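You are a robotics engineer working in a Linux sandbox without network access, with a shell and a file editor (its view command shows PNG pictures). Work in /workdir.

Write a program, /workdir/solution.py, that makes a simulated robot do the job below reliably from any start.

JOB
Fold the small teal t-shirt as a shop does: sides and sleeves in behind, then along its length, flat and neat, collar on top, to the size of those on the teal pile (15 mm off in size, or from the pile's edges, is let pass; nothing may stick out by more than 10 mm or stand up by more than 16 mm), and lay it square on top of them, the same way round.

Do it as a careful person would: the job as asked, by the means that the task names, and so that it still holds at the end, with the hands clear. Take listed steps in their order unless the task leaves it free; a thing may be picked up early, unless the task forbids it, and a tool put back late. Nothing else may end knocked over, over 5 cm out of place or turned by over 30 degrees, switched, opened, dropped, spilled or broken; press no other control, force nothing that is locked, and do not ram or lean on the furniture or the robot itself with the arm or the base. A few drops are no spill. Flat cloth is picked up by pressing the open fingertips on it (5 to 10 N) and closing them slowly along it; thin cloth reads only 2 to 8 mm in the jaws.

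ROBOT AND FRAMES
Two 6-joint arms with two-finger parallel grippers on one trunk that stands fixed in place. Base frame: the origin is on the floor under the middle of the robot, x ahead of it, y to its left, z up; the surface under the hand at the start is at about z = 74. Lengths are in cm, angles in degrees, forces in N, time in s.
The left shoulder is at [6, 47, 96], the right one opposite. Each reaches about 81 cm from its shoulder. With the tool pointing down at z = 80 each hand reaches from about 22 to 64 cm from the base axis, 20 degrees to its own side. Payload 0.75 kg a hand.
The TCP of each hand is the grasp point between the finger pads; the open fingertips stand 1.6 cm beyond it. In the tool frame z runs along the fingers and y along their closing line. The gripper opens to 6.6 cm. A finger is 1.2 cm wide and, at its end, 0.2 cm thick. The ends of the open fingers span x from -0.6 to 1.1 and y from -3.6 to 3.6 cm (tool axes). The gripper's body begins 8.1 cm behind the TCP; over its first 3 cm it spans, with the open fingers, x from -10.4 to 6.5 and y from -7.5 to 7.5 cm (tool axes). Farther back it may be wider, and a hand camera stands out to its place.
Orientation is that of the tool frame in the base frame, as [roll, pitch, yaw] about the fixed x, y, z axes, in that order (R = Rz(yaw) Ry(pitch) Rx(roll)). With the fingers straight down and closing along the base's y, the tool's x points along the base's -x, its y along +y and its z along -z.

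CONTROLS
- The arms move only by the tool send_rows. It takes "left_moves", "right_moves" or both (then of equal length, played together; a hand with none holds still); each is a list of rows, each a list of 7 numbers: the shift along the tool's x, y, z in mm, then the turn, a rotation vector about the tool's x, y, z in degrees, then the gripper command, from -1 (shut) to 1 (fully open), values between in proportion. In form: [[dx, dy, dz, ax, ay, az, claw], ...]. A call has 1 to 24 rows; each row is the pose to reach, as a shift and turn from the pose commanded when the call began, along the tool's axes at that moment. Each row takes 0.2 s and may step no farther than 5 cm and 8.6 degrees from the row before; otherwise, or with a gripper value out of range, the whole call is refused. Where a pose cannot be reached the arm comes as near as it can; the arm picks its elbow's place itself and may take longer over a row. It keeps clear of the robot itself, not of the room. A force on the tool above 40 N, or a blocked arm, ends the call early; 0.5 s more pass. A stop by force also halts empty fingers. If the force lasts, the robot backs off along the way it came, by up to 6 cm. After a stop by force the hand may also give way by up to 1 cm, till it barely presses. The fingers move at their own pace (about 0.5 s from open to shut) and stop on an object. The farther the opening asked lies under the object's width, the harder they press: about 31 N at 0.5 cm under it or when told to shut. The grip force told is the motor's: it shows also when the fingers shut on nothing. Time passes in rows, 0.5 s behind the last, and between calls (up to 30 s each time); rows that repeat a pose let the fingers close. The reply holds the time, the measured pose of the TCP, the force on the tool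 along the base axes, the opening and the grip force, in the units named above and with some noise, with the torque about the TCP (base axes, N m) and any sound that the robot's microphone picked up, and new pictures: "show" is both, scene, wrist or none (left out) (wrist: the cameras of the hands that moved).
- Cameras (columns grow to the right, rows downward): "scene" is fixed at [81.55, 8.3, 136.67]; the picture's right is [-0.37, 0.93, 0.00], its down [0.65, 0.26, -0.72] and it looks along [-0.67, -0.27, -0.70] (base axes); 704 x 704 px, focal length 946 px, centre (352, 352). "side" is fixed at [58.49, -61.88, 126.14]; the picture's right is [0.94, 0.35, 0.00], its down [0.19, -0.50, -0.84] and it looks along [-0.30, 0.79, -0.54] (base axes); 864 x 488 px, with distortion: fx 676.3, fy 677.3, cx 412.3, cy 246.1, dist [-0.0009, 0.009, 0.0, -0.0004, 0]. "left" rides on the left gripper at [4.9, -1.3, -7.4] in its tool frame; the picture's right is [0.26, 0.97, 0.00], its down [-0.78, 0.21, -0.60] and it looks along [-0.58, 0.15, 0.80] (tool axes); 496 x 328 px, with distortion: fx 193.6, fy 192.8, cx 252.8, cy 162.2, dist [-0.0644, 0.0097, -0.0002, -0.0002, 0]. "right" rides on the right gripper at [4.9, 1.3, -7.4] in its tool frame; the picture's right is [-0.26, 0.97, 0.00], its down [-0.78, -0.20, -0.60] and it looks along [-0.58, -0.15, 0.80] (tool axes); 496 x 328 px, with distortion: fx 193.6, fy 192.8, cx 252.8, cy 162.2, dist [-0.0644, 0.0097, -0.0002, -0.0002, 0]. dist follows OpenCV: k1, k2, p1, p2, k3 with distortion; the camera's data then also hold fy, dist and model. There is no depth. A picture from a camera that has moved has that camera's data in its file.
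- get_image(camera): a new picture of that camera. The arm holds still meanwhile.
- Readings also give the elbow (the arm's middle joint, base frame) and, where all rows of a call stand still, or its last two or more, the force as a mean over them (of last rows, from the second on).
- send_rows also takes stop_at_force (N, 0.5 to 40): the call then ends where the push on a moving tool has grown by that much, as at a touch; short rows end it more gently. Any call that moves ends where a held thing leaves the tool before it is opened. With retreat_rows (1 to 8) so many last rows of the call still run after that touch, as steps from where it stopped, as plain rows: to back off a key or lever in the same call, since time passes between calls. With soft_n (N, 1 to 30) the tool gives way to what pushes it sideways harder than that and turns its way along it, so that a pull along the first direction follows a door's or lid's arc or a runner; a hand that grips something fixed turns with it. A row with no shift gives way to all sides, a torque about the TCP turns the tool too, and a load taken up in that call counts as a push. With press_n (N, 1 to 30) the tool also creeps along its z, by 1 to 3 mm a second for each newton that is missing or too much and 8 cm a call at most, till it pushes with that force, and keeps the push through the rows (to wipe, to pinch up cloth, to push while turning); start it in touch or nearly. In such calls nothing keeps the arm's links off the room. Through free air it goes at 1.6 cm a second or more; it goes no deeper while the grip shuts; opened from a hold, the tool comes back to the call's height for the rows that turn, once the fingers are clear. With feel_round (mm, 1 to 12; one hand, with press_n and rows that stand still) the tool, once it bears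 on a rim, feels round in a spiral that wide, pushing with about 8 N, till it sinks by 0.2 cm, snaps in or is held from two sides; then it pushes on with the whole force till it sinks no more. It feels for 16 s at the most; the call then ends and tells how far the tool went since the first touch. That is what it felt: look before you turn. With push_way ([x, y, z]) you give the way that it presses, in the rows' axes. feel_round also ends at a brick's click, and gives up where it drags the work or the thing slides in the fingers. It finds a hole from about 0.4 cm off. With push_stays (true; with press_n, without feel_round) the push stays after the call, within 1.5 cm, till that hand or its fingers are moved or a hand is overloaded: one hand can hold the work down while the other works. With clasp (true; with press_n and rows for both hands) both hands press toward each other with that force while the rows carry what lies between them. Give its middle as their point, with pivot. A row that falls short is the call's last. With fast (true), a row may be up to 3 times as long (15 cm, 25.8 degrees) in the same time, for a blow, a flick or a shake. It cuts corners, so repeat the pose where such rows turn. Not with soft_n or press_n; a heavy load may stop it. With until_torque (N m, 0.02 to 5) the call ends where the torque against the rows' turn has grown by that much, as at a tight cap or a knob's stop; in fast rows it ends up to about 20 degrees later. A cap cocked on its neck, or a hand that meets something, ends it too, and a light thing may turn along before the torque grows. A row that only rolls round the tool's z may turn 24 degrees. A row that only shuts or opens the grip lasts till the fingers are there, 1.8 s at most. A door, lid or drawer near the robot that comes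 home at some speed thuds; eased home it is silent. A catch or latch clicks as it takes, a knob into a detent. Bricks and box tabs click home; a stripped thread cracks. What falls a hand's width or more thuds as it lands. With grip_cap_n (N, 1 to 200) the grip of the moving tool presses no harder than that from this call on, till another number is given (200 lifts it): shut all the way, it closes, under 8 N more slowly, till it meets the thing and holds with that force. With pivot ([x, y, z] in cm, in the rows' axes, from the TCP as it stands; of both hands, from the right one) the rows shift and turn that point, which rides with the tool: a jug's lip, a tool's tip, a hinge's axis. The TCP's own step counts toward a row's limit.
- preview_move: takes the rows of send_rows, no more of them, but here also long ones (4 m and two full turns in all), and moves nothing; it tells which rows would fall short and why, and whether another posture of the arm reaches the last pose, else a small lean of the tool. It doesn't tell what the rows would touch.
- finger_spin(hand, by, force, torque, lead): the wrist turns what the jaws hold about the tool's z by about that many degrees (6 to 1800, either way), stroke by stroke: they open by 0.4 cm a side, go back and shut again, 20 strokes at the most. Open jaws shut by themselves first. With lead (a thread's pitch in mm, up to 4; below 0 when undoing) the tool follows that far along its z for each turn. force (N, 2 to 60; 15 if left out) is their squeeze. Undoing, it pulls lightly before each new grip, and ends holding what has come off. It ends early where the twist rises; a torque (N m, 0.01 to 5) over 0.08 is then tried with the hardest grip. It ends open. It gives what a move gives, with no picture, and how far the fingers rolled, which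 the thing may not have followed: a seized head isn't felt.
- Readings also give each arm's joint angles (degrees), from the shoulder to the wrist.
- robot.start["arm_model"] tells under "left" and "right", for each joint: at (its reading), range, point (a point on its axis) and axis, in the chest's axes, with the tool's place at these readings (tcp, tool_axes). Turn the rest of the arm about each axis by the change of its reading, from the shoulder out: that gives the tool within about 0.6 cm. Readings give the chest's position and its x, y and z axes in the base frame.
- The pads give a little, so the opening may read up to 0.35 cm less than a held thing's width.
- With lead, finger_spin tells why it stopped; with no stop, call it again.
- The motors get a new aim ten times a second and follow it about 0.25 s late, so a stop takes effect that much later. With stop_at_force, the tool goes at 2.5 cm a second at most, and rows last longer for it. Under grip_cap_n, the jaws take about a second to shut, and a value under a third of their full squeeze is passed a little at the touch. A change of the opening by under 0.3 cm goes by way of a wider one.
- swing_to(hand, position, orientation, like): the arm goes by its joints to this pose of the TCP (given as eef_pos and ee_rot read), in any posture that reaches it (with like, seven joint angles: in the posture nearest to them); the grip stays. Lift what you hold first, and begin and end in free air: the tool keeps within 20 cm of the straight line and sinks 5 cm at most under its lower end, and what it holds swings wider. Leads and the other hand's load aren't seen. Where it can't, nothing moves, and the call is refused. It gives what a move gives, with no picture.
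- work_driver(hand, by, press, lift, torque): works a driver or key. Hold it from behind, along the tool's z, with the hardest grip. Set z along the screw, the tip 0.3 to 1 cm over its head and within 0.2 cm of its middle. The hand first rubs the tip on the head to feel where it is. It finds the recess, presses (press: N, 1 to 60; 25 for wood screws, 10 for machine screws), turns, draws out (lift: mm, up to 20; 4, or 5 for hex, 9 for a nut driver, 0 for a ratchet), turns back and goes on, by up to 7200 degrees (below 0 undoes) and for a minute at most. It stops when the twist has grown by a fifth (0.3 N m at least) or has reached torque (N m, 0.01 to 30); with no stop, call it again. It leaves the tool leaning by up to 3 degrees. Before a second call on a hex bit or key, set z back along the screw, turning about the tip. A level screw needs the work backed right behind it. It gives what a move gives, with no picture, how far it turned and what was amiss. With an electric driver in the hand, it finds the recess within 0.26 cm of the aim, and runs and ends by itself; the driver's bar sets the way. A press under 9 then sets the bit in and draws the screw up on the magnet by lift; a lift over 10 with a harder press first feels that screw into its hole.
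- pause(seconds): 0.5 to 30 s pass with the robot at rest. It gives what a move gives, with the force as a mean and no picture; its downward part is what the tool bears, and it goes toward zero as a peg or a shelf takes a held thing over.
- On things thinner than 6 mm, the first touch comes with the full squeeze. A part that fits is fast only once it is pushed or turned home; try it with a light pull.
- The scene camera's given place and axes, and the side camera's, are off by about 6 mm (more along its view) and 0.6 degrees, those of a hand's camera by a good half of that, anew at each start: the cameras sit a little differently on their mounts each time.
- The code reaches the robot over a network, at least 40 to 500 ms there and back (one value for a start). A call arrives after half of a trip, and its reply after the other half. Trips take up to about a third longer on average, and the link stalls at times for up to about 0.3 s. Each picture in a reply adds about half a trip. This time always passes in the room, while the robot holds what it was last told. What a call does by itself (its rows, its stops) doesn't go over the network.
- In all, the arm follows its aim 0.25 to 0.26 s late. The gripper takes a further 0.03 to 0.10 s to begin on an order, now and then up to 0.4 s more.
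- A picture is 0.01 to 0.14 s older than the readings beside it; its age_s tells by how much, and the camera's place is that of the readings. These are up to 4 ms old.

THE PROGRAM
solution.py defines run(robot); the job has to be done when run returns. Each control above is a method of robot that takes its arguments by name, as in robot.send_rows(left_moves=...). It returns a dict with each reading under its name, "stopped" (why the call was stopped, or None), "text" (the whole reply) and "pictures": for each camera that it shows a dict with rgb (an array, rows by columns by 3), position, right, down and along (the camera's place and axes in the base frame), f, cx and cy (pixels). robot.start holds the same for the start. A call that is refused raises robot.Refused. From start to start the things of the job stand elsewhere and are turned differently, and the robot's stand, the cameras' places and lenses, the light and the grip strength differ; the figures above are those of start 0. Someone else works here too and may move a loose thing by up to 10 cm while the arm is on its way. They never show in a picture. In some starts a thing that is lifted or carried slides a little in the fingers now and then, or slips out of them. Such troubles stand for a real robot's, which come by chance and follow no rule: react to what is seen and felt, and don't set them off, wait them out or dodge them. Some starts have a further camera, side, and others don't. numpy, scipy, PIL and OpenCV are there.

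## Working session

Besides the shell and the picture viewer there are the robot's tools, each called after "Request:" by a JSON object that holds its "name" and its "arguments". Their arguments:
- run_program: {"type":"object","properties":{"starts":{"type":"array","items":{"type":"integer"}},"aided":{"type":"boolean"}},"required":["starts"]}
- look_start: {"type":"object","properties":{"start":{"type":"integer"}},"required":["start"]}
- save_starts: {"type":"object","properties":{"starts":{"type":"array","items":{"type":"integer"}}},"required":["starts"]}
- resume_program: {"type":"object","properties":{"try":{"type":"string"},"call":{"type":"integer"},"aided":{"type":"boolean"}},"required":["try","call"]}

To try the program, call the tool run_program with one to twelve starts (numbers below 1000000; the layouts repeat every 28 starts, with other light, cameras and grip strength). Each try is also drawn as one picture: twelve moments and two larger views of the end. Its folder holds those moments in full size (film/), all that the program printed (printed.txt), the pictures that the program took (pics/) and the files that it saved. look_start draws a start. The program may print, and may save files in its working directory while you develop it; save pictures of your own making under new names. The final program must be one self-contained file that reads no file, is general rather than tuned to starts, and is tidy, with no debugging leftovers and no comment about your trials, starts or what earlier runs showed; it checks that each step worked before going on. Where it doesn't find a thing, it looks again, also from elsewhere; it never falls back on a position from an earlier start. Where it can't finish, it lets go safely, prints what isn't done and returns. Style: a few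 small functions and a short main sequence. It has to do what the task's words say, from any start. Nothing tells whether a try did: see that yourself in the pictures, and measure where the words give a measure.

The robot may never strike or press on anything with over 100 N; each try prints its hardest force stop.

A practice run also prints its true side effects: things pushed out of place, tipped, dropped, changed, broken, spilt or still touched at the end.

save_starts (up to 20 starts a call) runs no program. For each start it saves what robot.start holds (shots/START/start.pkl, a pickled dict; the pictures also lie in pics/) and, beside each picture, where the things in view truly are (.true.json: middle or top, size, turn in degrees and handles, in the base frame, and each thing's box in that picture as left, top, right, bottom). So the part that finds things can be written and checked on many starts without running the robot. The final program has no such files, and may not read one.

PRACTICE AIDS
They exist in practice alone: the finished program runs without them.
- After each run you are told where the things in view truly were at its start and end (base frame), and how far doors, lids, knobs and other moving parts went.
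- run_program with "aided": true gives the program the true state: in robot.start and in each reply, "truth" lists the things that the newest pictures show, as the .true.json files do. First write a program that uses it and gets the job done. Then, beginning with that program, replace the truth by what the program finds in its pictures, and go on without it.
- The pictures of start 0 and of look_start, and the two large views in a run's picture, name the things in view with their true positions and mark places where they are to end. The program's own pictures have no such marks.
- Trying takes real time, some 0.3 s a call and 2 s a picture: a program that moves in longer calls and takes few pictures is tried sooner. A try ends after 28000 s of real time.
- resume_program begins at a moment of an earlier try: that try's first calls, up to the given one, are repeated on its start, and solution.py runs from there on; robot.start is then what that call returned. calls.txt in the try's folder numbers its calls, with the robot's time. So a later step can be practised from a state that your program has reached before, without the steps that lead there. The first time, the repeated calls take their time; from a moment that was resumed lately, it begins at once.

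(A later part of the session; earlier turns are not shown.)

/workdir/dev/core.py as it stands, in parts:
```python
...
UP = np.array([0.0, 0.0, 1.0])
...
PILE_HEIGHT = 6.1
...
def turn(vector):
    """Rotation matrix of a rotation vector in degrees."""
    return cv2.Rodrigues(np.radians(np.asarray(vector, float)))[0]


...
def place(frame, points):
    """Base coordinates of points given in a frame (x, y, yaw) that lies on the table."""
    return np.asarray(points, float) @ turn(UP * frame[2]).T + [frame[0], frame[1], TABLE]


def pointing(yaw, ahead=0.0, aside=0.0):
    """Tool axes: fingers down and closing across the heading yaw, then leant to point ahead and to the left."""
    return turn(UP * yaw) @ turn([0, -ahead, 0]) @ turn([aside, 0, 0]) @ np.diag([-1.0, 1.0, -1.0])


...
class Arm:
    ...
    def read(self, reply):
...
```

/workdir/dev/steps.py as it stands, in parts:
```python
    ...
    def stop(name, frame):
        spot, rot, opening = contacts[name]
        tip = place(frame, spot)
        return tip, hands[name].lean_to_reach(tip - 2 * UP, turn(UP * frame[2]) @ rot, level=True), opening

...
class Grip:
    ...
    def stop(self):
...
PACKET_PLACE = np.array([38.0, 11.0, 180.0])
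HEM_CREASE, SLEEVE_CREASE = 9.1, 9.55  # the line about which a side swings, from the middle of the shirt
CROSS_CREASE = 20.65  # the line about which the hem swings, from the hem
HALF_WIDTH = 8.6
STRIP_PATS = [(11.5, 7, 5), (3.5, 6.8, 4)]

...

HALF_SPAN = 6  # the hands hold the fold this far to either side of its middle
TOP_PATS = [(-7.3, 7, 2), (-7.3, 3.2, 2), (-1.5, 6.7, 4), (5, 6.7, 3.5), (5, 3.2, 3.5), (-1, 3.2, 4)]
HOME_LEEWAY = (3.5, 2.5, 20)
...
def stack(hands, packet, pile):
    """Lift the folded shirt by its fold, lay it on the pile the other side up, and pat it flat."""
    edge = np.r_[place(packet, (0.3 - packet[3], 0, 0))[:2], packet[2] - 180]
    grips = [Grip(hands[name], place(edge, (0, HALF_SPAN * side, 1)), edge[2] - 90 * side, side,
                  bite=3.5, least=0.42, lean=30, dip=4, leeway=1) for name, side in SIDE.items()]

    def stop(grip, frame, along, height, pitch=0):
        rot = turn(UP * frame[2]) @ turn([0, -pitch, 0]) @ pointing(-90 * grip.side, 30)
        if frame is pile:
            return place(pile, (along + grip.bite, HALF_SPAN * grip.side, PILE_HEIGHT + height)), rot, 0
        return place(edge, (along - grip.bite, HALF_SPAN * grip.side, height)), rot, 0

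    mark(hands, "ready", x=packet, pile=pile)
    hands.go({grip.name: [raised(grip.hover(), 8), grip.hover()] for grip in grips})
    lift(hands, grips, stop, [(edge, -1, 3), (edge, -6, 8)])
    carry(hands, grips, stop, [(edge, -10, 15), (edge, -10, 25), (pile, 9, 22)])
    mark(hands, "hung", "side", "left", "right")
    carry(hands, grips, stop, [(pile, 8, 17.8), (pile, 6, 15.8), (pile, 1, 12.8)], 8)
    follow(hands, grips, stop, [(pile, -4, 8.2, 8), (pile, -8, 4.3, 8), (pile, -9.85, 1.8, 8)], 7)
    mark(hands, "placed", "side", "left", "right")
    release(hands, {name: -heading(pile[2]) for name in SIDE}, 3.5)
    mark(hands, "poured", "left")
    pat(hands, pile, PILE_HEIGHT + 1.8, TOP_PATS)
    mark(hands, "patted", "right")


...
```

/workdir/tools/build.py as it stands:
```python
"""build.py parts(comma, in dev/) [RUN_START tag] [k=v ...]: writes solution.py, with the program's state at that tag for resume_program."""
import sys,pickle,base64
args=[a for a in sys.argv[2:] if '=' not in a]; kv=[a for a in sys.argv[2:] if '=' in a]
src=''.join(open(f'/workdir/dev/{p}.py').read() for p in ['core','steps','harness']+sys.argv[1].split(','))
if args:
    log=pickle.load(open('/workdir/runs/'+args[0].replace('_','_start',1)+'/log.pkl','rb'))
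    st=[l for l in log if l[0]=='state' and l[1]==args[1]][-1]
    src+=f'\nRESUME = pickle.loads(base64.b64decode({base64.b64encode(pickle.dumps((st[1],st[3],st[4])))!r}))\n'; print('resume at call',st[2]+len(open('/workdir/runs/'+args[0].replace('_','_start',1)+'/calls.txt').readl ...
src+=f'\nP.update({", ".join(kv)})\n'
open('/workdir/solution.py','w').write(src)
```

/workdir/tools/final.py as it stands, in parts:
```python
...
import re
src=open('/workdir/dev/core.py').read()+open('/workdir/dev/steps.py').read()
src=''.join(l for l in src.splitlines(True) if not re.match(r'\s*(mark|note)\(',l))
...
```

```bash
cd /workdir; cat dev/core.py
```

```text
"""Fold the teal t-shirt as a shop does and lay it on the teal pile. Lengths are in cm, angles in degrees.

The shirt lies on its front. Its sides are folded in and its hem is laid on its collar; then it is lifted by
that fold and laid on the pile the other side up.
"""
import re
from contextlib import suppress

import cv2
import numpy as np
from scipy.ndimage import map_coordinates

TABLE = 74.0
SIDE = {"left": 1, "right": -1}
UP = np.array([0.0, 0.0, 1.0])
TIP = np.array([0.25, 0.0, 1.6])  # middle of the fingertips in the tool frame
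CAMERA = {"left": np.array([4.9, -1.3, -7.4]), "right": np.array([4.9, 1.3, -7.4])}  # in the tool frame
WRIST = np.array([0.0, 0.0, -20.0])  # where the wrist's axes meet, in the tool frame
ARM_LENGTH = 60.58  # from the shoulder to the wrist
OPEN = 6.6

# Half the outline of the flat shirt: (along it from the hem, to its left, height of the edge).
HALF_SHIRT = [(0, 15.15, 0.3), (23.25, 15.2, 0.15), (21.6, 18.95, 0.25), (29.8, 24.15, 0.25), (30.9, 23.15, 0.2),
              (33.95, 17.85, 0.15), (36.45, 12.75, 0.15), (39.07, 6.45, 0.1), (40.25, 5.05, 0.1), (39.1, 3.0, 0.15),
              (38.75, 0.8, 0.15)]
# The same for the top shirt of the pile, from its middle.
HALF_PILE = [(-9.5, 7, 5.35), (-8.5, 8, 5.35), (7, 8.65, 5.35), (8.2, 5.6, 5.35), (9.5, 4.5, 5.35), (8.6, 2.2, 5.35)]
PILE_HEIGHT = 6.1


class Trouble(Exception):
    """A step cannot be done."""


class Moved(Trouble):
    """The cloth no longer lies where it was seen."""


# ---------------------------------------------------------------- geometry

def turn(vector):
    """Rotation matrix of a rotation vector in degrees."""
    return cv2.Rodrigues(np.radians(np.asarray(vector, float)))[0]


def turn_vector(matrix):
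    return np.degrees(cv2.Rodrigues(matrix)[0].ravel())


def place(frame, points):
    """Base coordinates of points given in a frame (x, y, yaw) that lies on the table."""
    return np.asarray(points, float) @ turn(UP * frame[2]).T + [frame[0], frame[1], TABLE]


def pointing(yaw, ahead=0.0, aside=0.0):
    """Tool axes: fingers down and closing across the heading yaw, then leant to point ahead and to the left."""
    return turn(UP * yaw) @ turn([0, -ahead, 0]) @ turn([aside, 0, 0]) @ np.diag([-1.0, 1.0, -1.0])


def mirrored(half):
    half = np.array(half, float)
    return np.vstack([half, half[::-1] * [1, -1, 1]])


# ---------------------------------------------------------------- arms

class Arm:
    """Kinematics of one arm, with the errors of its readings and the lag of its soft joints."""
    JOINTS = [0, 1, 3, 4, 5, 6]
    # Expected size of the errors: joint zeros, arm's foot, camera's turn and shift on its mount, blur of edges.
    ERROR_SIZE = np.array([1.2, 0.3, 0.3, 3, 2, 3.5, 0.6, 0.6, 0.3, 0.3, 0.3, 0.3, 0.25, 0.25, 0.2, 0.5])

    def __init__(self, name, start):
        model = start["arm_model"][name]
        self.name = name
        self.axes = np.array(model["axis"])[self.JOINTS]
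        self.points = np.array(model["point"])[self.JOINTS] + start["chest position"]
        self.zero = np.array(model["at"])[self.JOINTS]
        self.limits = np.array(model["range"])[self.JOINTS]
        self.tool = turn(turn_vector(np.array(model["tool_axes"]).T @ pointing(0))) @ pointing(0)
        self.tcp = np.array(model["tcp"]) + start["chest position"]
        self.error = np.zeros(len(self.ERROR_SIZE))
        self.q = self.aim = self.zero
        self.gap = self.opening = start[name + "_finger_gap"]
        self.goal = self.tip()
        self.sunk = np.zeros(3)  # how far pressing has taken the commanded pose beyond the true one

    def forward(self, q):
        """TCP, tool axes and Jacobian at the joint angles q."""
        axes, points, rot, shift = [], [], np.eye(3), np.zeros(3)
        for axis, point, angle in zip(self.axes, self.points, q - self.zero):
            axes.append(rot @ axis)
            points.append(rot @ point + shift)
            rot = rot @ turn(axis * angle)
            shift = points[-1] - rot @ point
        tcp = rot @ self.tcp + shift
        return tcp, rot @ self.tool, np.hstack([np.radians(np.cross(axes, tcp - points)), axes]).T

    def inverse(self, tcp, rot, q):
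        for _ in range(20):
            at, axes, jac = self.forward(q)
            miss = np.r_[tcp - at, turn_vector(rot @ axes.T)]
            if np.abs(miss).max() < 0.005:
                break
            q = q + np.linalg.solve(jac.T @ jac + 1e-4 * np.eye(6), jac.T @ miss).clip(-15, 15)
        return q

    def true_pose(self, q, error):
        tcp, rot, _ = self.forward(q + error[:6])
        return tcp + error[6:9], rot

    def tip(self):
        """Where the fingertips truly are, and the tool's axes."""
        tcp, rot = self.true_pose(self.q, self.error)
        return tcp + rot @ TIP, rot

    def yaw_at(self, tip, rot):
        """Heading of the hand, counted so that the wrist never has to roll past its stop."""
        own = np.degrees(np.arctan2(*(tip - self.points[1])[1::-1]))
        return own + (np.degrees(np.arctan2(-rot[0, 1], rot[1, 1])) - own + 180) % 360 - 180

    def reaches(self, tip, rot):
        """Whether the elbow stays a little bent there, and the upper arm above its stop."""
        wrist = tip + rot @ (WRIST - TIP) - self.error[6:9] - self.points[1]
        bend = np.degrees(np.arccos(min(1, np.linalg.norm(wrist) / ARM_LENGTH)))
        return bend > 13 and bend + np.degrees(np.arcsin(wrist[2] / np.linalg.norm(wrist))) > 10

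    def lean_to_reach(self, tip, rot, level=False):
        """The tool axes, leant just as far as it takes to get there; if asked, so that the fingertips stay level."""
        axis = np.cross(rot[:, 2], tip - self.points[1])
        if level:
            axis = rot[:, 1] * (axis @ rot[:, 1])
        step = turn(0.25 * axis / np.linalg.norm(axis))
        for _ in range(240):
            if self.reaches(tip, rot):
                return rot
            rot = step @ rot
        raise Trouble(f"the {self.name} hand cannot reach {tip.round()}")

    def joints_for(self, tip, rot, near):
        zeros = self.error[:6]
        q = self.inverse(tip - rot @ TIP - self.error[6:9], rot, near + zeros) - zeros
        if np.any(q < self.limits[:, 0]) or np.any(q > self.limits[:, 1]):
            raise Trouble(f"the {self.name} arm has no posture for {tip.round()}")
        return q

    def lever(self, q):
        return np.linalg.norm((self.forward(q)[0] - self.points[1])[:2])

    def lag_range(self, q):
        """How far weight and friction leave each joint off its aim, after moving forward and backward."""
        lever = self.lever(q)
        return (np.array([-0.06, 0.004 * lever, 0.1, -0.15, -0.2, -0.2]),
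                np.array([0.06, 0.03 * lever, 0.85, 0.15, 0.2, 0.2]))

    def aims_for(self, path):
        """Joint aims that make the fingertips follow the path in spite of the lag."""
        q, lag, aims = self.q, self.q - self.aim, []
        for tip, rot, _ in path:
            before, q = q, self.joints_for(tip, rot, q)
            lag = np.clip(lag - 4 * (q - before), *self.lag_range(q))
            aims.append(q - lag)
        return aims

    def rows_for(self, aims, openings):
        origin, axes, _ = self.forward(self.aim)
        origin, self.sunk = origin + self.sunk, np.zeros(3)
        poses = [self.forward(q)[:2] for q in aims]
        return [np.r_[10 * axes.T @ (tcp - origin), turn_vector(axes.T @ rot), min(1, 2 * opening / OPEN - 1)].tolist()
                for (tcp, rot), opening in zip(poses, openings)]

    def read(self, reply):
        roll, pitch, yaw = reply[self.name + "_ee_rot"]
        rot = turn(UP * yaw) @ turn([0, pitch, 0]) @ turn([roll, 0, 0])
        rounded = np.array(reply[self.name + "_joint angles"])[self.JOINTS]
        self.q = (rounded + self.inverse(np.array(reply[self.name + "_eef_pos"]), rot, rounded)) / 2
        self.aim = self.q - np.clip(self.q - self.aim, *self.lag_range(self.q))
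        self.gap = reply[self.name + "_finger_gap"]


class Hands:
    """Moves the fingertips of both arms. A stop is (place of the fingertips, tool axes, opening)."""

    def __init__(self, robot):
        self.robot = robot
        self.arms = {name: Arm(name, robot.start) for name in SIDE}

    def __getitem__(self, name):
        return self.arms[name]

    def send(self, rows, **options):
        try:
            reply = self.robot.send_rows(**{name + "_moves": r for name, r in rows.items()}, **options)
        except self.robot.Refused as refusal:
            reply = {**self.robot.pause(seconds=0.5), "stopped": str(refusal)}
        for name, arm in self.arms.items():
            arm.read(reply)
            if reply["stopped"]:
                arm.sunk = np.zeros(3)
            elif name in rows and "press_n" in options:
                push = arm.tip()[1] @ options.get("push_way", UP) * options["press_n"]
                arm.sunk = push * (arm.lever(arm.q) / 100) ** 2
        return reply

    def leg(self, ends, step):
        """Equally many poses for each hand on the straight way between its two stops."""
        changes = {}
        for name, (a, b) in ends.items():
            spin = UP * (self[name].yaw_at(*b[:2]) - self[name].yaw_at(*a[:2]))
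            changes[name] = b[0] - a[0], spin, turn_vector(a[1].T @ turn(-spin) @ b[1])
        count = int((np.linalg.norm(list(changes.values()), axis=2) / [step, 6, 6]).max()) + 1
        poses = {name: [] for name in ends}
        for name, (a, b) in ends.items():
            shift, spin, tilt = changes[name]
            for t in np.arange(1, count + 1) / count:
                tip, rot = a[0] + t * shift, turn(t * spin) @ a[1] @ turn(t * tilt)
                poses[name].append((tip, self[name].lean_to_reach(tip, rot), b[2]))
        return poses

    def move(self, stops, speed=18.0, **options):
        """Take each named hand through its list of stops, in step with the other; gives the reason for a halt."""
        paths = {name: [] for name in stops}
        last = {name: (self[name].tip()[0], self[name].goal[1]) for name in stops}
        for together in zip(*stops.values()):
            ahead = dict(zip(stops, together))
            for name, poses in self.leg({name: (last[name], ahead[name]) for name in stops}, 0.2 * speed).items():
                paths[name] += poses
            last = ahead
        aims = {name: np.array([self[name].aim] + self[name].aims_for(paths[name])) for name in stops}
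        times = self.row_times(aims)
        if any(self[name].sunk.any() for name in stops):
            times = np.r_[1e-6, times]
        for chunk in np.array_split(times, (len(times) + 23) // 24):
            rows = {}
            for name in stops:
                arm = self[name]
                arm.sunk *= "press_n" not in options
                part = np.array([np.interp(chunk, np.arange(len(joint)), joint) for joint in aims[name].T]).T
                openings = [paths[name][int(np.ceil(t)) - 1][2] for t in chunk]
                rows[name] = arm.rows_for(part, openings)
                arm.aim, arm.opening, arm.goal = part[-1], openings[-1], last[name][:2]
            reply = self.send(rows, **options)
            if reply["stopped"] or re.search(r"short by ([2-9]|\d\d)", reply["text"]):
                for name in stops:
                    self[name].goal = self[name].tip()
                return reply["stopped"] or "a pose was out of reach"
        return None

    def go(self, stops, speed=18.0):
        """A move that has to get to its end; after a halt the hands try once more."""
        halted = self.move(stops, speed) and self.move({name: way[-1:] for name, way in stops.items()}, 6)
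        if halted:
            raise Trouble(f"the hands were halted ({halted})")

    def row_times(self, aims):
        """Where along the lists of aims the rows lie; a step that is too long for one row gets several."""
        sizes = []
        for name, joints in aims.items():
            tcps, rots, _ = zip(*[self[name].forward(q) for q in joints])
            sizes += [np.linalg.norm(np.diff(tcps, axis=0), axis=1) / 4.8, np.abs(np.diff(joints[:, 3])) / 12,
                      [np.linalg.norm(turn_vector(a.T @ b)) / 8.2 for a, b in zip(rots, rots[1:])]]
        counts = np.max(sizes, axis=0).astype(int) + 1
        return np.concatenate([i + np.arange(1, count + 1) / count for i, count in enumerate(counts)])

    def press(self, name, force, openings, shift=(0, 0, 0)):
        """Press straight down while the fingers go through the openings and the hand shifts."""
        rot = self[name].tip()[1]
        rows = [[*(10 * (i + 1) / len(openings) * rot.T @ shift).tolist(), 0, 0, 0, min(1, 2 * opening / OPEN - 1)]
                for i, opening in enumerate(openings)]
        self[name].opening = openings[-1]
        return self.send({name: rows}, press_n=force, push_way=(-UP @ rot).tolist())["stopped"]

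    def look(self, name):
        return View(self[name], self.robot.get_image(camera=name)["pictures"][name])


# ---------------------------------------------------------------- seeing

class View:
    """One picture of a hand camera."""

    def __init__(self, arm, picture):
        self.arm, self.q, self.picture = arm, arm.q, picture
        tcp, rot, _ = arm.forward(arm.q)
        self.mount = rot.T @ (picture["position"] - tcp)
        self.axes = rot.T @ np.array([picture["right"], picture["down"], picture["along"]]).T
        rgb = cv2.GaussianBlur(picture["rgb"].astype(np.float32), (0, 0), 0.8)
        rgb[self.fingers(arm.gap)] = np.nan
        self.red = rgb[..., 0]
        self.teal = (rgb[..., 1:].mean(-1) - self.red) / (rgb.sum(-1) + 25)

    def fingers(self, gap):
        """Mask of the hand's own fingers."""
        mask = np.zeros(self.picture["rgb"].shape[:2], np.uint8)
        corners = np.array([(0.25 + way * half, gap / 2 + out, z) for way in (-1, 1)
                            for half, thick, z in ((1.1, 0.8, 1.9), (2.7, 2.9, -3.6), (2.7, 2.9, -7))
                            for out in (-0.5, thick)])
        for way in (-1, 1):
            pixels = self.lens((corners * [1, way, 1] - self.mount) @ self.axes)
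            cv2.fillConvexPoly(mask, cv2.convexHull(pixels.clip(-3000, 3000).astype(np.int32)), 1)
        return mask > 0

    def lens(self, seen):
        pic = self.picture
        xy = seen[..., :2] / np.maximum(seen[..., 2:], 0.05)
        r2 = np.minimum((xy ** 2).sum(-1, keepdims=True), 4)
        k1, k2, p1, p2, k3 = pic.get("dist", np.zeros(5))
        xy = xy * (1 + r2 * (k1 + r2 * (k2 + r2 * k3)) + 2 * (xy @ [p2, p1])[..., None]) + r2 * [p2, p1]
        return xy * [pic["f"], pic.get("fy", pic["f"])] + [pic["cx"], pic["cy"]]

    def camera(self, error=None):
        error = self.arm.error if error is None else error
        tcp, rot = self.arm.true_pose(self.q, error)
        return tcp + rot @ (self.mount + error[12:15]), rot @ turn(error[9:12]) @ self.axes

    def pixels(self, points, error=None):
        position, axes = self.camera(error)
        return self.lens((points - position) @ axes)

    def sample(self, pixels):
        """Tealness and red level at these pixels; NaN where the picture does not show them."""
        return [map_coordinates(layer, [pixels[..., 1], pixels[..., 0]], order=1, cval=np.nan)
                for layer in (self.teal, self.red)]

    def cloth(self, points):
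        """1 where cloth shows at these points, -1 where something light does, 0 where it is unknown."""
        teal, red = self.sample(self.pixels(points))
        return 1.0 * (teal > 0.09) - ((teal < 0.05) & (red > 70))

    def edges(self, points, normals, reach):
        """Seek a step from cloth to table within reach pixels of the points: which have one, its pixel, its normal."""
        start = self.pixels(points)
        across = (self.pixels(points + 0.1 * np.cross(normals, UP)) - start) @ [[0, -1], [1, 0]]
        across /= np.linalg.norm(across, axis=1, keepdims=True) + 1e-9
        steps = np.arange(-reach - 4, reach + 4.1, 0.5)
        teal, red = self.sample(start[:, None] + across[:, None] * steps[:, None])
        is_edge = (teal[:, :-16] > 0.09) & (teal[:, 16:] < 0.05) & (red[:, 16:] > np.maximum(60, 1.3 * red[:, :-16]))
        slope = np.nan_to_num(red[:, 9:-7] - red[:, 7:-9])
        best = (slope * is_edge)[:, 1:-1].argmax(1) + 1
        each = np.arange(len(points))
        before, peak, after = (slope[each, best + i] for i in (-1, 0, 1))
        found = is_edge[each, best] & (peak > 4) & (peak >= np.maximum(before, after))
        offset = steps[8 + best] + 0.25 * (after - before) / np.maximum(2 * peak - before - after, 1e-3)
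        return found, (start + across * offset[:, None])[found], across[found]


def along_outline(corners, counts):
    """Points on the sides of a clockwise polygon, so many on each, and their outward normals."""
    sides = np.roll(corners, -1, 0) - corners
    normals = np.cross(UP, sides) / np.linalg.norm(sides[:, :2], axis=1, keepdims=True)
    which = np.repeat(np.arange(len(corners)), counts)
    share = np.concatenate([(np.arange(n) + 1) / (n + 1) for n in counts])
    return corners[which] + share[:, None] * sides[which], normals[which]


def point_counts(corners):
    return (np.linalg.norm(np.roll(corners, -1, 0) - corners, axis=1) / 0.6).astype(int)


def refine(misses, guess, prior, spread, scale):
    """A few robust Gauss-Newton steps on misses(x); prior and spread hold what the data leave open."""
    for _ in range(3):
        miss = misses(guess)
        jac = np.array([misses(guess + 0.01 * step) - miss for step in np.eye(len(guess))]).T / 0.01
        weighted = jac.T / (scale ** 2 + miss ** 2) / 4
        guess = guess - np.linalg.solve(weighted @ jac + np.diag(spread ** -2.0),
                                        weighted @ miss + (guess - prior) / spread ** 2)
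    return guess


def edge_misses(view, points, edges, error):
    found, pixels, across = edges
    return ((view.pixels(points[found], error) - pixels) * across).sum(1) + error[15]


def search(views, shape, guess, reach, turns):
    """Shift and turn the polygon shape(guess) to where it best covers the cloth in the views, with table round it."""
    corners = shape(np.r_[0, 0, 0, guess[3:]]) - UP * TABLE
    middle = (corners.max(0) + corners.min(0)) / 2
    steps = np.arange(-reach - 32.0, reach + 33)
    grid = place(guess, middle) + np.stack(np.meshgrid(steps, steps, [0], indexing="ij"), -1)[:, :, 0]
    seen = np.clip(sum(view.cloth(grid) for view in views), -1, 1).astype(np.float32)
    best = (-np.inf, None)
    for yaw in guess[2] + np.array(turns):
        inside = np.zeros((65, 65), np.float32)
        cv2.fillPoly(inside, [np.round(place((32, 32, yaw), corners - middle)[:, 1::-1]).astype(np.int32)], 1)
        rim = cv2.dilate(inside, np.ones((7, 7))) - inside
        fit = cv2.matchTemplate(seen, inside / inside.sum() - rim / rim.sum(), cv2.TM_CCORR)
        i, j = np.unravel_index(fit.argmax(), fit.shape)
        if fit[i, j] > best[0]:
            best = fit[i, j], np.r_[place((*grid[i + 32, j + 32, :2], yaw), -middle)[:2], yaw, guess[3:]]
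    return best[1]


def fit_outline(views, shape, guess, spread, reaches=(24, 16, 8, 3)):
    """Fit the numbers x of the polygon shape(x) to the cloth's edges; also gives the share of it that fits."""
    x, counts = np.array(guess, float), point_counts(shape(guess))
    for reach in reaches:
        edges = [view.edges(*along_outline(shape(x), counts), reach) for view in views]

        def misses(trial):
            points = along_outline(shape(trial), counts)[0]
            return np.concatenate([edge_misses(v, points, e, v.arm.error) for v, e in zip(views, edges)])
        x = refine(misses, x, np.array(guess, float), np.array(spread, float), reach / 5)
    return x, np.any([found for found, _, _ in edges], axis=0).mean()


def calibrate(hands, views, frame):
    """Fit the errors of both arms together with the frame of the flat shirt; also gives each view's miss in pixels."""
    shirt = mirrored(HALF_SHIRT)
    points, normals = along_outline(shirt, point_counts(shirt))
    spread = np.r_[20, 20, 20, Arm.ERROR_SIZE, Arm.ERROR_SIZE]
    prior = np.r_[frame, np.zeros(len(spread) - 3)]
    x = np.r_[frame, hands["left"].error, hands["right"].error]
    for reach in (30, 20, 10, 5, 3):
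        edges = [view.edges(place(x, points), normals @ turn(UP * x[2]).T, reach) for view in views]

        def misses(trial):
            errors = dict(zip(SIDE, np.split(trial[3:], 2)))
            return [edge_misses(v, place(trial, points), e, errors[v.arm.name]) for v, e in zip(views, edges)]
        x = refine(lambda trial: np.concatenate(misses(trial)), x, prior, spread, reach / 5)
        hands["left"].error, hands["right"].error = np.split(x[3:], 2)
    return x[:3], [np.abs(m).mean() if len(m) > 30 else np.inf for m in misses(x)]
```

```bash
cd /workdir; grep -n "more" solution.py | tail -3; cat runs/035_start768/printed.txt | head -40; cat tools/res.py
```

```text
945:    return step(hands, cloth, *more)
1074:    for p in P["more"]:
1083:P.update(more=[(-8.3,7.3,0.5,3,42),(-8.3,5,0.5,3,42),(-8.3,2,0.5,3,42),(2,7.7,2,3,42),(-3,7.6,2,3,42),(2,5,2,3,42),(2,2,4,3,42),(-4,4,2,3,42),(2,6.7,2,9,42,9),(-7.3,6,2,9,42,9)], packet=[37.69415474153264, 11.367576939452544, 178.43691630566497, 9.718301848816932, 9.183699745549855, 8.653754637340315], pile=[38.298339414897995, -17.24066721999893, 20.922114973533834])
start neck [9.2, 1.6, 0.2] mid [-0.8, 0.8, 1.0] cuff z 0.8 1.1 top 3.0
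160, in aims_for
    before, q = q, self.joints_for(tip, rot, q)
                   ~~~~~~~~~~~~~~~^^^^^^^^^^^^^
  File "solution.py", line 144, in joints_for
    raise Trouble(f"the {self.name} arm has no posture for {tip.round()}")
<run_path>.Trouble: the left arm has no posture for [31. -8. 89.]

"""res.py part RUN_START tag k=v...: build with packet and pile of that try"""
import sys,pickle,subprocess
log=pickle.load(open('/workdir/runs/'+sys.argv[2].replace('_','_start',1)+'/log.pkl','rb'))
r=[l for l in log if l[0]=='state' and l[1]=='ready'][-1][4]
subprocess.run(['python','/workdir/tools/build.py']+sys.argv[1:]+[f"packet={r['x'].tolist()}",f"pile={r['pile'].tolist()}"])
```

```bash
cd /workdir; python tools/res.py r2 034_768 pats "more=[(2,7.7,2,3,42),(-3,7.6,2,3,42),(2,5,2,3,42),(2,2,4,3,42),(-4,4,2,3,42),(-8.3,2,0.5,3,42),(-8.3,5,0.5,3,42),(2,6.7,2,9,42,9),(-7.3,6,2,9,42,9),(-8.3,7.3,0.5,3,42)]"; cat tools/dry.py | head -80
```

```text
"""Kinematics-only dry run of solution.py: catches refused rows, joint limits and typos before a real try."""
import sys,pickle,json,importlib.util,os,numpy as np,cv2
sys.path[:0]=['/workdir/tools']
from geo import load,Rot
from fit0 import truepose
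os.makedirs('/workdir/tmp/dry',exist_ok=True); os.chdir('/workdir/tmp/dry')
for s in map(int,sys.argv[1:]):
    spec=importlib.util.spec_from_file_location('sol','/workdir/solution.py'); S=importlib.util.module_from_spec(spec); spec.loader.exec_module(S)
    class Robot:
        class Refused(Exception): pass
        def __init__(r):
            r.start,t=load(s); r.start['truth']=t; r.A={n:S.Arm(n,r.start) for n in S.SIDE}; r.t=0; r.Q={}; r.W={}; r.f=truepose(t[0])*[1,1,180/np.pi]; r.V={n:S.View(r.A[n],r.start['pictures'][n]) for n in S.SIDE}
        def send_rows(r,**kw):
            for n,a in r.A.items():
                rows=kw.get(n+'_moves')
                if not rows: continue
                assert len(rows)<=24; p0,R0,_=a.forward(a.q); prev=np.zeros(7); p0=p0+(0 if 'press_n' in kw else a.sunk); a.sunk=-S.UP*kw.get('press_n',0)*(a.lever(a.q)/100)**2; r.t+=(0.2*len(rows)+.8)/len([k for k in kw if 'moves' in k])
                for x in np.array(rows):
                    assert np.linalg.norm(x[:3]-prev[:3])<50 and np.linalg.norm(S.turn_vector(S.turn(prev[3:6]).T@S.turn(x[3:6])))<8.6 and abs(x[6])<=1,(x,prev); prev=x
                    a.q=a.inverse(p0+R0@x[:3]/10,R0@S.turn(x[3:6]),a.q); r.Q.setdefault(n,[]).append(a.q); r.W.setdefault(n,[]).append(getattr(S,"NOTES",0) and [x for x in S.NOTES if "    " not in x[:20]][-1][:26])
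                a.gap=max(0.3,3.3*(x[6]+1))
            out=dict(stopped=None,text='',clock=r.t,truth=r.start['truth'])
            for n,a in r.A.items():
                p,R,_=a.forward(a.q); out.update({n+'_eef_pos':p,n+'_ee_rot':Rot.from_matrix(R).as_euler('xyz',degrees=True),n+'_joint angles':np.insert(a.q,2,0),n+'_finger_gap':a.gap,n+'_wrist_force':[0,0,0]})
            return out
        def get_image(r,camera):
            if camera not in r.A: return dict(stopped=None,text='',pictures={})
            v=r.V[camera]; v.q=r.A[camera].q; pos,ax=v.camera(); im=np.zeros((328,496,3),np.uint8)+np.uint8([190,180,150])
            sh=S.mirrored(S.HALF_SHIRT); P=S.along_outline(S.place(r.f,sh),S.point_counts(sh)*3)[0]
            cv2.fillPoly(im,[(v.pixels(P).clip(-2000,2000)*16).astype(np.int32)],(50,120,130),cv2.LINE_AA,4)
            return dict(stopped=None,text='',pictures={camera:{**r.start['pictures'][camera],'rgb':im,'position':pos,'right':ax[:,0],'down':ax[:,1],'along':ax[:,2]}})
    R=Robot()
    if getattr(S,'RESUME',0):
        for n in R.A: R.A[n].q=S.RESUME[1][n]['q']
    S.fit_outline=lambda views,shape,guess,spread,*a,**k:(np.array(guess,float),1.0)
    if hasattr(S,'DRY'): S.DRY(R)
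    S.print=lambda *a:print("   PRINT",*a); S.run(R); print(s,'t',round(R.t),*[f"{n[0]} margin {np.minimum(np.min(q,0)-R.A[n].limits[:,0],R.A[n].limits[:,1]-np.max(q,0)).round().astype(int)} q5 {np.min(q,0)[4]:.0f} {R.W[n][np.argmin(q,0)[4]]} q2 {R.W[n][np.argmin(q,0)[1]]}" for n,q in R.Q.items()])Traceback (most recent call last):
  File "/workdir/tools/build.py", line 7, in <module>
    st=[l for l in log if l[0]=='state' and l[1]==args[1]][-1]
       ~~~~~~~~~~~~~~~~~~~~~~~~~~~~~~~~~~~~~~~~~~~~~~~~~~~^^^^
IndexError: list index out of range
```

Request:
{"name": "resume_program", "arguments": {"try": "034_start768", "call": 240, "aided": true}}

```text
start 768: the program ran to its end; ended at 441 s after 5 calls; force stops 0; side effects: tee pile was pushed out of place; picture: runs/036_start768/film.png
truly, at the start (base frame, cm): small teal t-shirt middle [44.9, -2.0, 74.2], its own corners (two of the hem, then the upper outer ends) [[24.9, -17.8, 74.2], [23.9, 12.4, 74.3], [54.2, 21.4, 74.3], [55.8, -24.6, 74.3]], the middle of its top edge [62.9, -1.4, 74.2], 100% lying open; folded teal t-shirt middle [45.5, -37.9, 79.1], turned -71.0 degrees; folded teal t-shirt middle [44.9, -37.7, 77.0], turned -70.0 degrees; folded teal t-shirt middle [45.7, -38.0, 75.0], turned -72.0 degrees
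truly, at the end (base frame, cm): small teal t-shirt middle [37.3, -16.8, 81.1], its own corners (two of the hem, then the upper outer ends) [[43.4, -8.7, 80.7], [47.9, -17.1, 80.6], [40.0, -11.8, 80.9], [40.2, -18.5, 81.2]], the middle of its top edge [46.3, -12.5, 80.3], 29% lying open; folded teal t-shirt middle [38.1, -16.9, 79.1], turned -69.0 degrees; folded teal t-shirt middle [37.4, -16.8, 77.0], turned -67.0 degrees; folded teal t-shirt middle [37.9, -16.7, 75.0], turned -69.0 degrees
start neck [9.2, 1.6, 0.2] mid [-0.8, 0.8, 1.0] cuff z 0.8 1.1 top 3.0
160, in aims_for
    before, q = q, self.joints_for(tip, rot, q)
                   ~~~~~~~~~~~~~~~^^^^^^^^^^^^^
  File "solution.py", line 144, in joints_for
    raise Trouble(f"the {self.name} arm has no posture for {tip.round()}")
<run_path>.Trouble: the left arm has no posture for [31. -8. 89.]
```

```bash
cd /workdir; python tools/res.py r2 034_768 over "more=[(2,7.7,2,3,42),(-3,7.6,2,3,42),(2,5,2,3,42),(2,2,4,3,42),(-4,4,2,3,42),(-8.3,2,0.5,3,42),(-8.3,5,0.5,3,42),(2,6.7,2,9,42,9),(-7.3,6,2,9,42,9),(-8.3,7.3,0.5,3,42)]"; tail -2 solution.py | cut -c1-300
```

```text
resume at call 259

P.update(more=[(2,7.7,2,3,42),(-3,7.6,2,3,42),(2,5,2,3,42),(2,2,4,3,42),(-4,4,2,3,42),(-8.3,2,0.5,3,42),(-8.3,5,0.5,3,42),(2,6.7,2,9,42,9),(-7.3,6,2,9,42,9),(-8.3,7.3,0.5,3,42)], packet=[37.69415474153264, 11.367576939452544, 178.43691630566497, 9.718301848816932, 9.183699745549855, 8.65375463734031
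```

```bash
cd /workdir; python tools/res.py r2 034_768 patted "more=[(2,7.7,2,3,42),(-3,7.6,2,3,42),(2,5,2,3,42),(2,2,4,3,42),(-4,4,2,3,42),(-8.3,2,0.5,3,42),(-8.3,5,0.5,3,42),(2,6.7,2,9,42,9),(-7.3,6,2,9,42,9),(-8.3,7.3,0.5,3,42)]"
```

```text
resume at call 240
```

Request:
{"name": "resume_program", "arguments": {"try": "034_start768", "call": 240, "aided": true}}

```text
start 768: the program ran to its end; ended at 441 s after 5 calls; force stops 0; side effects: tee pile was pushed out of place; picture: runs/037_start768/film.png
truly, at the start (base frame, cm): small teal t-shirt middle [44.9, -2.0, 74.2], its own corners (two of the hem, then the upper outer ends) [[24.9, -17.8, 74.2], [23.9, 12.4, 74.3], [54.2, 21.4, 74.3], [55.8, -24.6, 74.3]], the middle of its top edge [62.9, -1.4, 74.2], 100% lying open; folded teal t-shirt middle [45.5, -37.9, 79.1], turned -71.0 degrees; folded teal t-shirt middle [44.9, -37.7, 77.0], turned -70.0 degrees; folded teal t-shirt middle [45.7, -38.0, 75.0], turned -72.0 degrees
truly, at the end (base frame, cm): small teal t-shirt middle [37.3, -16.8, 81.1], its own corners (two of the hem, then the upper outer ends) [[43.4, -8.7, 80.7], [47.9, -17.1, 80.6], [40.0, -11.8, 80.9], [40.2, -18.5, 81.2]], the middle of its top edge [46.3, -12.5, 80.3], 29% lying open; folded teal t-shirt middle [38.1, -16.9, 79.1], turned -69.0 degrees; folded teal t-shirt middle [37.4, -16.8, 77.0], turned -67.0 degrees; folded teal t-shirt middle [37.9, -16.7, 75.0], turned -69.0 degrees
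start neck [9.2, 1.6, 0.2] mid [-0.8, 0.8, 1.0] cuff z 0.8 1.1 top 3.0
160, in aims_for
    before, q = q, self.joints_for(tip, rot, q)
                   ~~~~~~~~~~~~~~~^^^^^^^^^^^^^
  File "solution.py", line 144, in joints_for
    raise Trouble(f"the {self.name} arm has no posture for {tip.round()}")
<run_path>.Trouble: the left arm has no posture for [31. -8. 89.]
```

```bash
cd /workdir; sed -i '/profile(hands/d' dev/r2.py; python tools/res.py r2 034_768 patted "more=[(2,7.7,2,3,42),(-3,7.6,2,3,42),(2,5,2,3,42),(2,2,4,3,42),(-4,4,2,3,42),(-8.3,2,0.5,3,42),(-8.3,5,0.5,3,42),(2,6.7,2,9,42,9),(-7.3,6,2,9,42,9),(-8.3,7.3,0.5,3,42)]"
```

```text
resume at call 240
```

Request:
{"name": "resume_program", "arguments": {"try": "034_start768", "call": 240, "aided": true}}

```text
start 768: the program ran to its end; ended at 532 s after 58 calls; force stops 0; side effects: tee pile was pushed out of place; picture: runs/038_start768/film.png
truly, at the start (base frame, cm): small teal t-shirt middle [44.9, -2.0, 74.2], its own corners (two of the hem, then the upper outer ends) [[24.9, -17.8, 74.2], [23.9, 12.4, 74.3], [54.2, 21.4, 74.3], [55.8, -24.6, 74.3]], the middle of its top edge [62.9, -1.4, 74.2], 100% lying open; folded teal t-shirt middle [45.5, -37.9, 79.1], turned -71.0 degrees; folded teal t-shirt middle [44.9, -37.7, 77.0], turned -70.0 degrees; folded teal t-shirt middle [45.7, -38.0, 75.0], turned -72.0 degrees
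truly, at the end (base frame, cm): small teal t-shirt middle [37.2, -16.8, 81.1], its own corners (two of the hem, then the upper outer ends) [[43.4, -8.7, 80.6], [47.9, -17.2, 80.7], [40.0, -11.7, 80.9], [40.2, -18.6, 81.2]], the middle of its top edge [46.2, -12.6, 80.3], 29% lying open; folded teal t-shirt middle [38.1, -17.0, 79.1], turned -69.0 degrees; folded teal t-shirt middle [37.4, -16.8, 77.0], turned -67.0 degrees; folded teal t-shirt middle [37.9, -16.7, 75.0], turned -69.0 degrees
start neck [9.2, 1.6, 0.2] mid [-0.8, 0.8, 1.0] cuff z 0.8 1.1 top 3.0
(2, 7.7, 2, 3, 42) z [1.2, 1.0] neck [9.1, 1.6, 0.2] mid [-0.8, 0.8, 1.0] cuff z 0.8 1.1 top 3.0
(-3, 7.6, 2, 3, 42) z [1.1, 1.2] neck [9.0, 1.6, 0.2] mid [-0.9, 0.8, 1.0] cuff z 0.8 1.1 top 2.8
(2, 5, 2, 3, 42) z [1.3, 1.4] neck [9.1, 1.6, 0.2] mid [-0.9, 0.8, 1.0] cuff z 0.8 1.1 top 2.7
(2, 2, 4, 3, 42) z [1.2, 1.5] neck [9.1, 1.6, 0.2] mid [-0.9, 0.8, 1.0] cuff z 0.8 1.1 top 2.7
(-4, 4, 2, 3, 42) z [1.2, 1.3] neck [9.1, 1.6, 0.2] mid [-0.9, 0.8, 1.0] cuff z 0.8 1.1 top 2.8
(-8.3, 2, 0.5, 3, 42) z [0.8, 1.1] neck [9.1, 1.6, 0.2] mid [-0.9, 0.8, 1.0] cuff z 0.8 1.1 top 2.8
(-8.3, 5, 0.5, 3, 42) z [1.2, 1.2] neck [9.1, 1.6, 0.2] mid [-0.9, 0.8, 1.0] cuff z 0.8 1.1 top 2.8
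(2, 6.7, 2, 9, 42, 9) z [1.2, 1.0] neck [9.0, 1.5, 0.2] mid [-0.9, 0.8, 1.0] cuff z 0.8 1.1 top 2.8
(-7.3, 6, 2, 9, 42, 9) z [1.2, 1.2] neck [9.0, 1.5, 0.2] mid [-0.9, 0.8, 1.0] cuff z 0.8 1.1 top 2.7
(-8.3, 7.3, 0.5, 3, 42) z [1.3, 1.4] neck [9.0, 1.5, 0.2] mid [-0.9, 0.8, 1.0] cuff z 0.8 1.1 top 2.7
top [-0.1  0.6  4. ] [20.7 17.2 18.8]
```

```bash
cd /workdir; cp dev/steps.py dev/old/steps_pre035.py
python - <<'E'
p='dev/steps.py'; s=open(p).read()
def rep(a,b):
    global s
    assert s.count(a)==1,(a,s.count(a)); s=s.replace(a,b)
rep("HEM_CREASE, SLEEVE_CREASE = 9.1, 9.55","HEM_CREASE, SLEEVE_CREASE = 8.3, 9.7")
rep("STRIP_PATS = [(11.5, 7, 5), (3.5, 6.8, 4)]","STRIP_PATS = [(11.5, 6.6, 5), (3.5, 6.1, 4)]")
rep("HALF_SPAN = 6  #","HALF_SPAN = 5.8  #")
rep("TOP_PATS = [(-7.3, 7, 2), (-7.3, 3.2, 2), (-1.5, 6.7, 4), (5, 6.7, 3.5), (5, 3.2, 3.5), (-1, 3.2, 4)]",
    "TOP_PATS = [(-7.3, 7, 2), (-7.3, 3.2, 2), (-1.5, 6.7, 4), (5, 6.7, 3.5), (5, 3.2, 3.5), (-1, 3.2, 4), (-3, 7.6, 2),\n            (2, 5, 2)]")
rep("""    def stop(grip, frame, along, height, pitch=0):
        rot = turn(UP * frame[2]) @ turn([0, -pitch, 0]) @ pointing(-90 * grip.side, 30)
        if frame is pile:
            return place(pile, (along + grip.bite, HALF_SPAN * grip.side, PILE_HEIGHT + height)), rot, 0
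        return place(edge, (along - grip.bite, HALF_SPAN * grip.side, height)), rot, 0
""","""    def stop(grip, frame, along, height, laying=False):
        rot = turn(UP * frame[2]) @ turn([0, -8 * laying, 0]) @ pointing(-90 * grip.side, 30)
        if frame is edge:
            return place(edge, (along - grip.bite, HALF_SPAN * grip.side, height)), rot, 0
        height += PILE_HEIGHT + 0.3 * laying * grip.side  # the outstretched left arm sags
        return place(pile, (along + grip.bite, HALF_SPAN * grip.side - 0.3, height)), rot, 0
""")
rep("[(pile, -4, 8.2, 8), (pile, -8, 4.3, 8), (pile, -9.85, 1.8, 8)]","[(pile, -4, 8.4, True), (pile, -8, 4.6, True), (pile, -9.9, 2.1, True)]")
open(p,'w').write(s)
E
python tools/along.py 034 2>&1 | tail -20; python tools/rel.py 034 2>&1 | tail -20; cat tools/final.py; cat tools/judge.py
```

```text
tipu    [-2.88  0.08] corr fold,fitu,midu | neckv,fityaw [-0.05  0.16 -0.01] [-0.34 -0.03]
tipz    [ 1.00  0.09] corr fold,fitu,midu | neckv,fityaw [-0.56  0.53  0.68] [-0.20  0.24]
mid0    [-8.66  0.28] corr fold,fitu,midu | neckv,fityaw [ 0.67 -0.61 -0.45] [ 0.78  0.48]
dmid    [ 0.19  0.10] corr fold,fitu,midu | neckv,fityaw [ 0.22 -0.04  0.15] [ 0.00  0.00]
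bite    [-5.59  0.35] corr fold,fitu,midu | neckv,fityaw [ 0.62 -0.54 -0.32] [ 0.71  0.40]
hang    [-6.53  0.56] corr fold,fitu,midu | neckv,fityaw [ 0.88 -0.87 -0.88] [ 0.65 -0.02]
endu    [-6.09  0.07] corr fold,fitu,midu | neckv,fityaw [-0.27  0.24  0.11] [-0.15 -0.03]
endz    [ 8.41  0.21] corr fold,fitu,midu | neckv,fityaw [ 0.40 -0.29 -0.25] [ 0.71  0.75]
neckv   [ 0.79  0.71] corr fold,fitu,midu | neckv,fityaw [ 0.69 -0.62 -0.53] [ 1.00  0.52]
fitv    [ 0.41  0.25] corr fold,fitu,midu | neckv,fityaw [ 0.52 -0.42 -0.38] [ 0.66  0.33]
fityaw  [ 1.25  2.13] corr fold,fitu,midu | neckv,fityaw [ 0.14 -0.14 -0.04] [ 0.52  1.00]
pilev   [ 0.18  0.21] corr fold,fitu,midu | neckv,fityaw [ 0.37 -0.33 -0.11] [ 0.31 -0.08]
dtip    [-0.45  0.20] corr fold,fitu,midu | neckv,fityaw [ 0.01 -0.02  0.18] [-0.28  0.07]
dsh     [-0.08  0.40] corr fold,fitu,midu | neckv,fityaw [ 0.61 -0.68 -0.87] [ 0.43  0.14]
dgap    [ 0.01  0.12] corr fold,fitu,midu | neckv,fityaw [ 0.28 -0.16 -0.27] [ 0.55 -0.17]
hungv   [-0.88  0.71] corr fold,fitu,midu | neckv,fityaw [ 0.22 -0.09 -0.06] [ 0.72  0.46]
dzh     [-0.86  0.25] corr fold,fitu,midu | neckv,fityaw [-0.15  0.28  0.34] [ 0.02  0.27]
n0      [-0.02  0.31] corr fold,fitu,midu | neckv,fityaw [ 0.04  0.06  0.21] [ 0.41  0.42]
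pyaw    [  7.63  13.05] corr fold,fitu,midu | neckv,fityaw [-0.05  0.09  0.20] [ 0.10  0.27]
du      [ 0.07  0.15] corr fold,fitu,midu | neckv,fityaw [-0.57  0.57  0.38] [-0.55 -0.23]
034_756  pile[ 42.5 -17.3  18.7] dneck[ 0.1 -0.3] dhem u[ 0.2 -0.0] tips u[-6.2 -6.2] z[ 8.2  8.3] neck v [-0.1 -0.6 -2.0  0.5  0.2]
034_763  pile[ 38.3 -17.7  21.9] dneck[ 0.1 -0.2] dhem u[ 0.1  0.1] tips u[-6.2 -6.1] z[ 8.9  8.3] neck v [-0.0  0.3 -0.3  1.3  1.1]
034_759  pile[ 36.0 -17.1  -4.7] dneck[ 0.1 -0.1] dhem u[ 0.1  0.1] tips u[-5.9 -6.1] z[ 8.8  8.2] neck v [ 0.3  0.3 -0.3  1.2  1.1]
034_761  pile[ 41.7 -17.6  21.5] dneck[ 0.2 -0.1] dhem u[ 0.0  0.2] tips u[-6.1 -6.0] z[ 9.0  8.2] neck v [-0.0 -0.2  0.2  1.7  1.6]
034_768  pile[ 38.3 -17.2  20.9] dneck[ 0.2 -0.1] dhem u[ 0.2  0.2] tips u[-6.3 -6.2] z[ 9.1  8.3] neck v [ 0.2  0.3 -0.1  1.7  1.6]
034_757  pile[ 34.7 -17.1  -5.1] dneck[ 0.0  0.0] dhem u[ 0.0  0.1] tips u[-6.0 -6.1] z[ 8.9  8.1] neck v [ 0.2  0.3 -0.9  1.8  1.8]
034_776  pile[ 34.5 -17.0  -4.5] dneck[ 0.1  0.0] dhem u[ 0.0  0.0] tips u[-6.1 -6.1] z[ 8.7  8.2] neck v [ 0.1 -0.1 -0.5  1.1  1.1]
034_767  pile[ 35.6 -17.1  -6.1] dneck[ 0.2  0.0] dhem u[ 0.3  0.1] tips u[-6.0 -6.2] z[ 7.8  8.0] neck v [ 0.1 -0.1 -0.7  0.3  0.3]
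034_775  pile[ 35.1 -16.8  -4.8] dneck[ 0.2  0.1] dhem u[ 0.1  0.3] tips u[-5.9 -6.2] z[ 8.5  8.1] neck v [-0.5 -0.4 -1.9 -0.0  0.1]
034_758  pile[ 34.9 -17.1  -6.9] dneck[ 0.2  0.1] dhem u[ 0.2  0.3] tips u[-6.2 -6.2] z[ 8.2  8.2] neck v [-0.1 -0.0 -1.9  0.1  0.3]
034_766  pile[ 40.4 -17.5  22.1] dneck[ 0.2  0.1] dhem u[ 0.2  0.3] tips u[-6.0 -6.1] z[ 8.6  7.9] neck v [ 0.3  0.3 -1.1 -0.3 -0.2]
034_772  pile[ 39.1 -17.5  18.6] dneck[ 0.0  0.3] dhem u[ 0.2  0.1] tips u[-5.9 -6.2] z[ 8.9  8.2] neck v [-0.1 -0.3 -1.1  0.2  0.5]
"""Writes the clean solution.py."""
import re
src=open('/workdir/dev/core.py').read()+open('/workdir/dev/steps.py').read()
src=''.join(l for l in src.splitlines(True) if not re.match(r'\s*(mark|note)\(',l))
assert 'P[' not in src and 'tagged' not in src
open('/workdir/solution.py','w').write(src); print(len(src.splitlines()),'lines; longest',max(map(len,src.splitlines())))
"""judge.py RUN [starts]: measures clean tries from their pictures; writes tmp/j_RUN.png"""
import sys,glob,json,pickle,os,numpy as np,cv2,importlib.util
sys.path[:0]=['/workdir/dev','/workdir/tools']
spec=importlib.util.spec_from_file_location('S','/workdir/dev/old/final_025.py'); S=importlib.util.module_from_spec(spec); spec.loader.exec_module(S)
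from show import mosaic
from stackfit import extents
np.set_printoptions(precision=1,suppress=True,linewidth=220,floatmode='fixed',sign=' ')
def ortho(A): u,_,v=np.linalg.svd(A); return u@v
def views_of(d):
    s=d.split('start')[-1]; st=pickle.load(open(f'/workdir/shots/{s}/start.pkl','rb')); arms={n:S.Arm(n,st) for n in S.SIDE}
    v0={n:S.View(arms[n],st['pictures'][n]) for n in arms}; out=[]
    for f in sorted(glob.glob(d+'/pics/*.json')):
        k,n=os.path.basename(f)[:-5].split('_')
        if k=='000' or n not in arms: continue
        c=json.load(open(f)); c['rgb']=np.ascontiguousarray(cv2.imread(f[:-4]+'png')[...,::-1]); c['position']=np.array(c['position']); a=arms[n]
        rot=ortho(np.array([c['right'],c['down'],c['along']]).T@v0[n].axes.T); tcp=c['position']-rot@v0[n].mount
        p0,r0,_=a.forward(a.zero); spin=S.UP*(a.yaw_at(tcp,rot)-a.yaw_at(p0,r0)); tilt=S.turn_vector(r0.T@S.turn(-spin)@rot); q=a.zero
        for t in np.linspace(0,1,8)[1:]: q=a.inverse(p0+t*(tcp-p0)+S.UP*10*np.sin(np.pi*t)*(tcp[2]<88),S.turn(t*spin)@r0@S.turn(t*tilt),q)
        a.q=q; a.gap=6.6; v=S.View(a,c); v.k=int(k); out.append(v)
    fr=S.search(out[:18],S.shirt_outline,np.array([25.0,0,0]),30,range(-20,21,4)); fr,m=S.calibrate(arms,out[:18],fr)
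    return out,arms
def fit(views,shape,guess,reach=12,turns=(0,)):
    guess=np.array(guess,float); spread=np.r_[5,5,10,np.full(len(guess)-3,2.5)]
    return max([S.fit_outline(views,shape,S.search(views,shape,guess,reach,range(a-21,a+22,3)),spread) for a in turns],key=lambda f:f[1])
def groups(V):
    """runs of look_over_pile pictures, split where calls lie between them"""
    G=[]
    for v in V[18:]:
        if v.arm.name=='right' and G and G[-1][-1].arm.name=='right' and v.k-G[-1][-1].k<=3: G[-1].append(v)
        else: G.append([v])
    return G
def analyse(d):
    V,arms=views_of(d); G=groups(V); last=max(v.k for v in V if v.arm.name=='left')
    before=[g[-(len(g)//4*4):] for g in G if len(g)>=4 and g[-1].k<last]; after=[g for g in G if len(g)>=4 and g[0].k>last]
    near=lambda g:abs(np.mean([v.camera()[0][1] for v in g])+17)<5
    pile,_=fit(before[-1],S.pile_outline,[38,-17,8]); tops=[]
    for g in after:
        if not near(g): break
        tops.append(g)
    return V,pile,tops,after
if __name__=='__main__':
    ims=[]; ds=sorted(glob.glob(f'/workdir/runs/{sys.argv[1]}_start*'))
    if len(sys.argv)>2: ds=[d for d in ds if d.split('start')[-1] in sys.argv[2].split(',')]
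    for d in ds:
        s=d.split('start')[-1]
        try: V,pile,tops,after=analyse(d)
        except Exception as e: print(s,'failed',repr(e)); continue
        for g in tops:
            x,share=fit(g,S.stacked_outline,np.r_[pile,10,8,9]); e=extents(g,pile)
            off=np.linalg.norm(S.stacked_outline(x)-S.stacked_outline(np.r_[pile,x[3:]]),axis=1).max()
            print(s,len(g),'fit',S.travel(pile,x),2*x[3:],f'share {share:.2f} off {off:.1f}','beyond fold,collar,left,right',e,'length,width',np.array([19.9+e[0]+e[1],18+e[2]+e[3]]))
        w=300; k=w/28; im=np.ascontiguousarray(mosaic(g,(-14,14),(-14,14),k,81.4,pile)); im=(im*min(1.8,235/np.percentile(im[...,1],97))).clip(0,255).astype(np.uint8)
        cv2.rectangle(im,(int(5*k),int(4.05*k)),(int(23*k),int(23.95*k)),(255,0,255),1); cv2.putText(im,s,(22,26),0,0.55,(255,40,40),1); ims.append(im)
    ims+=[ims[0]*0]*(-len(ims)%4)
    cv2.imwrite(f'/workdir/tmp/j_{sys.argv[1]}.png',np.vstack([np.hstack(ims[i:i+4]) for i in range(0,len(ims),4)])[...,::-1])
```

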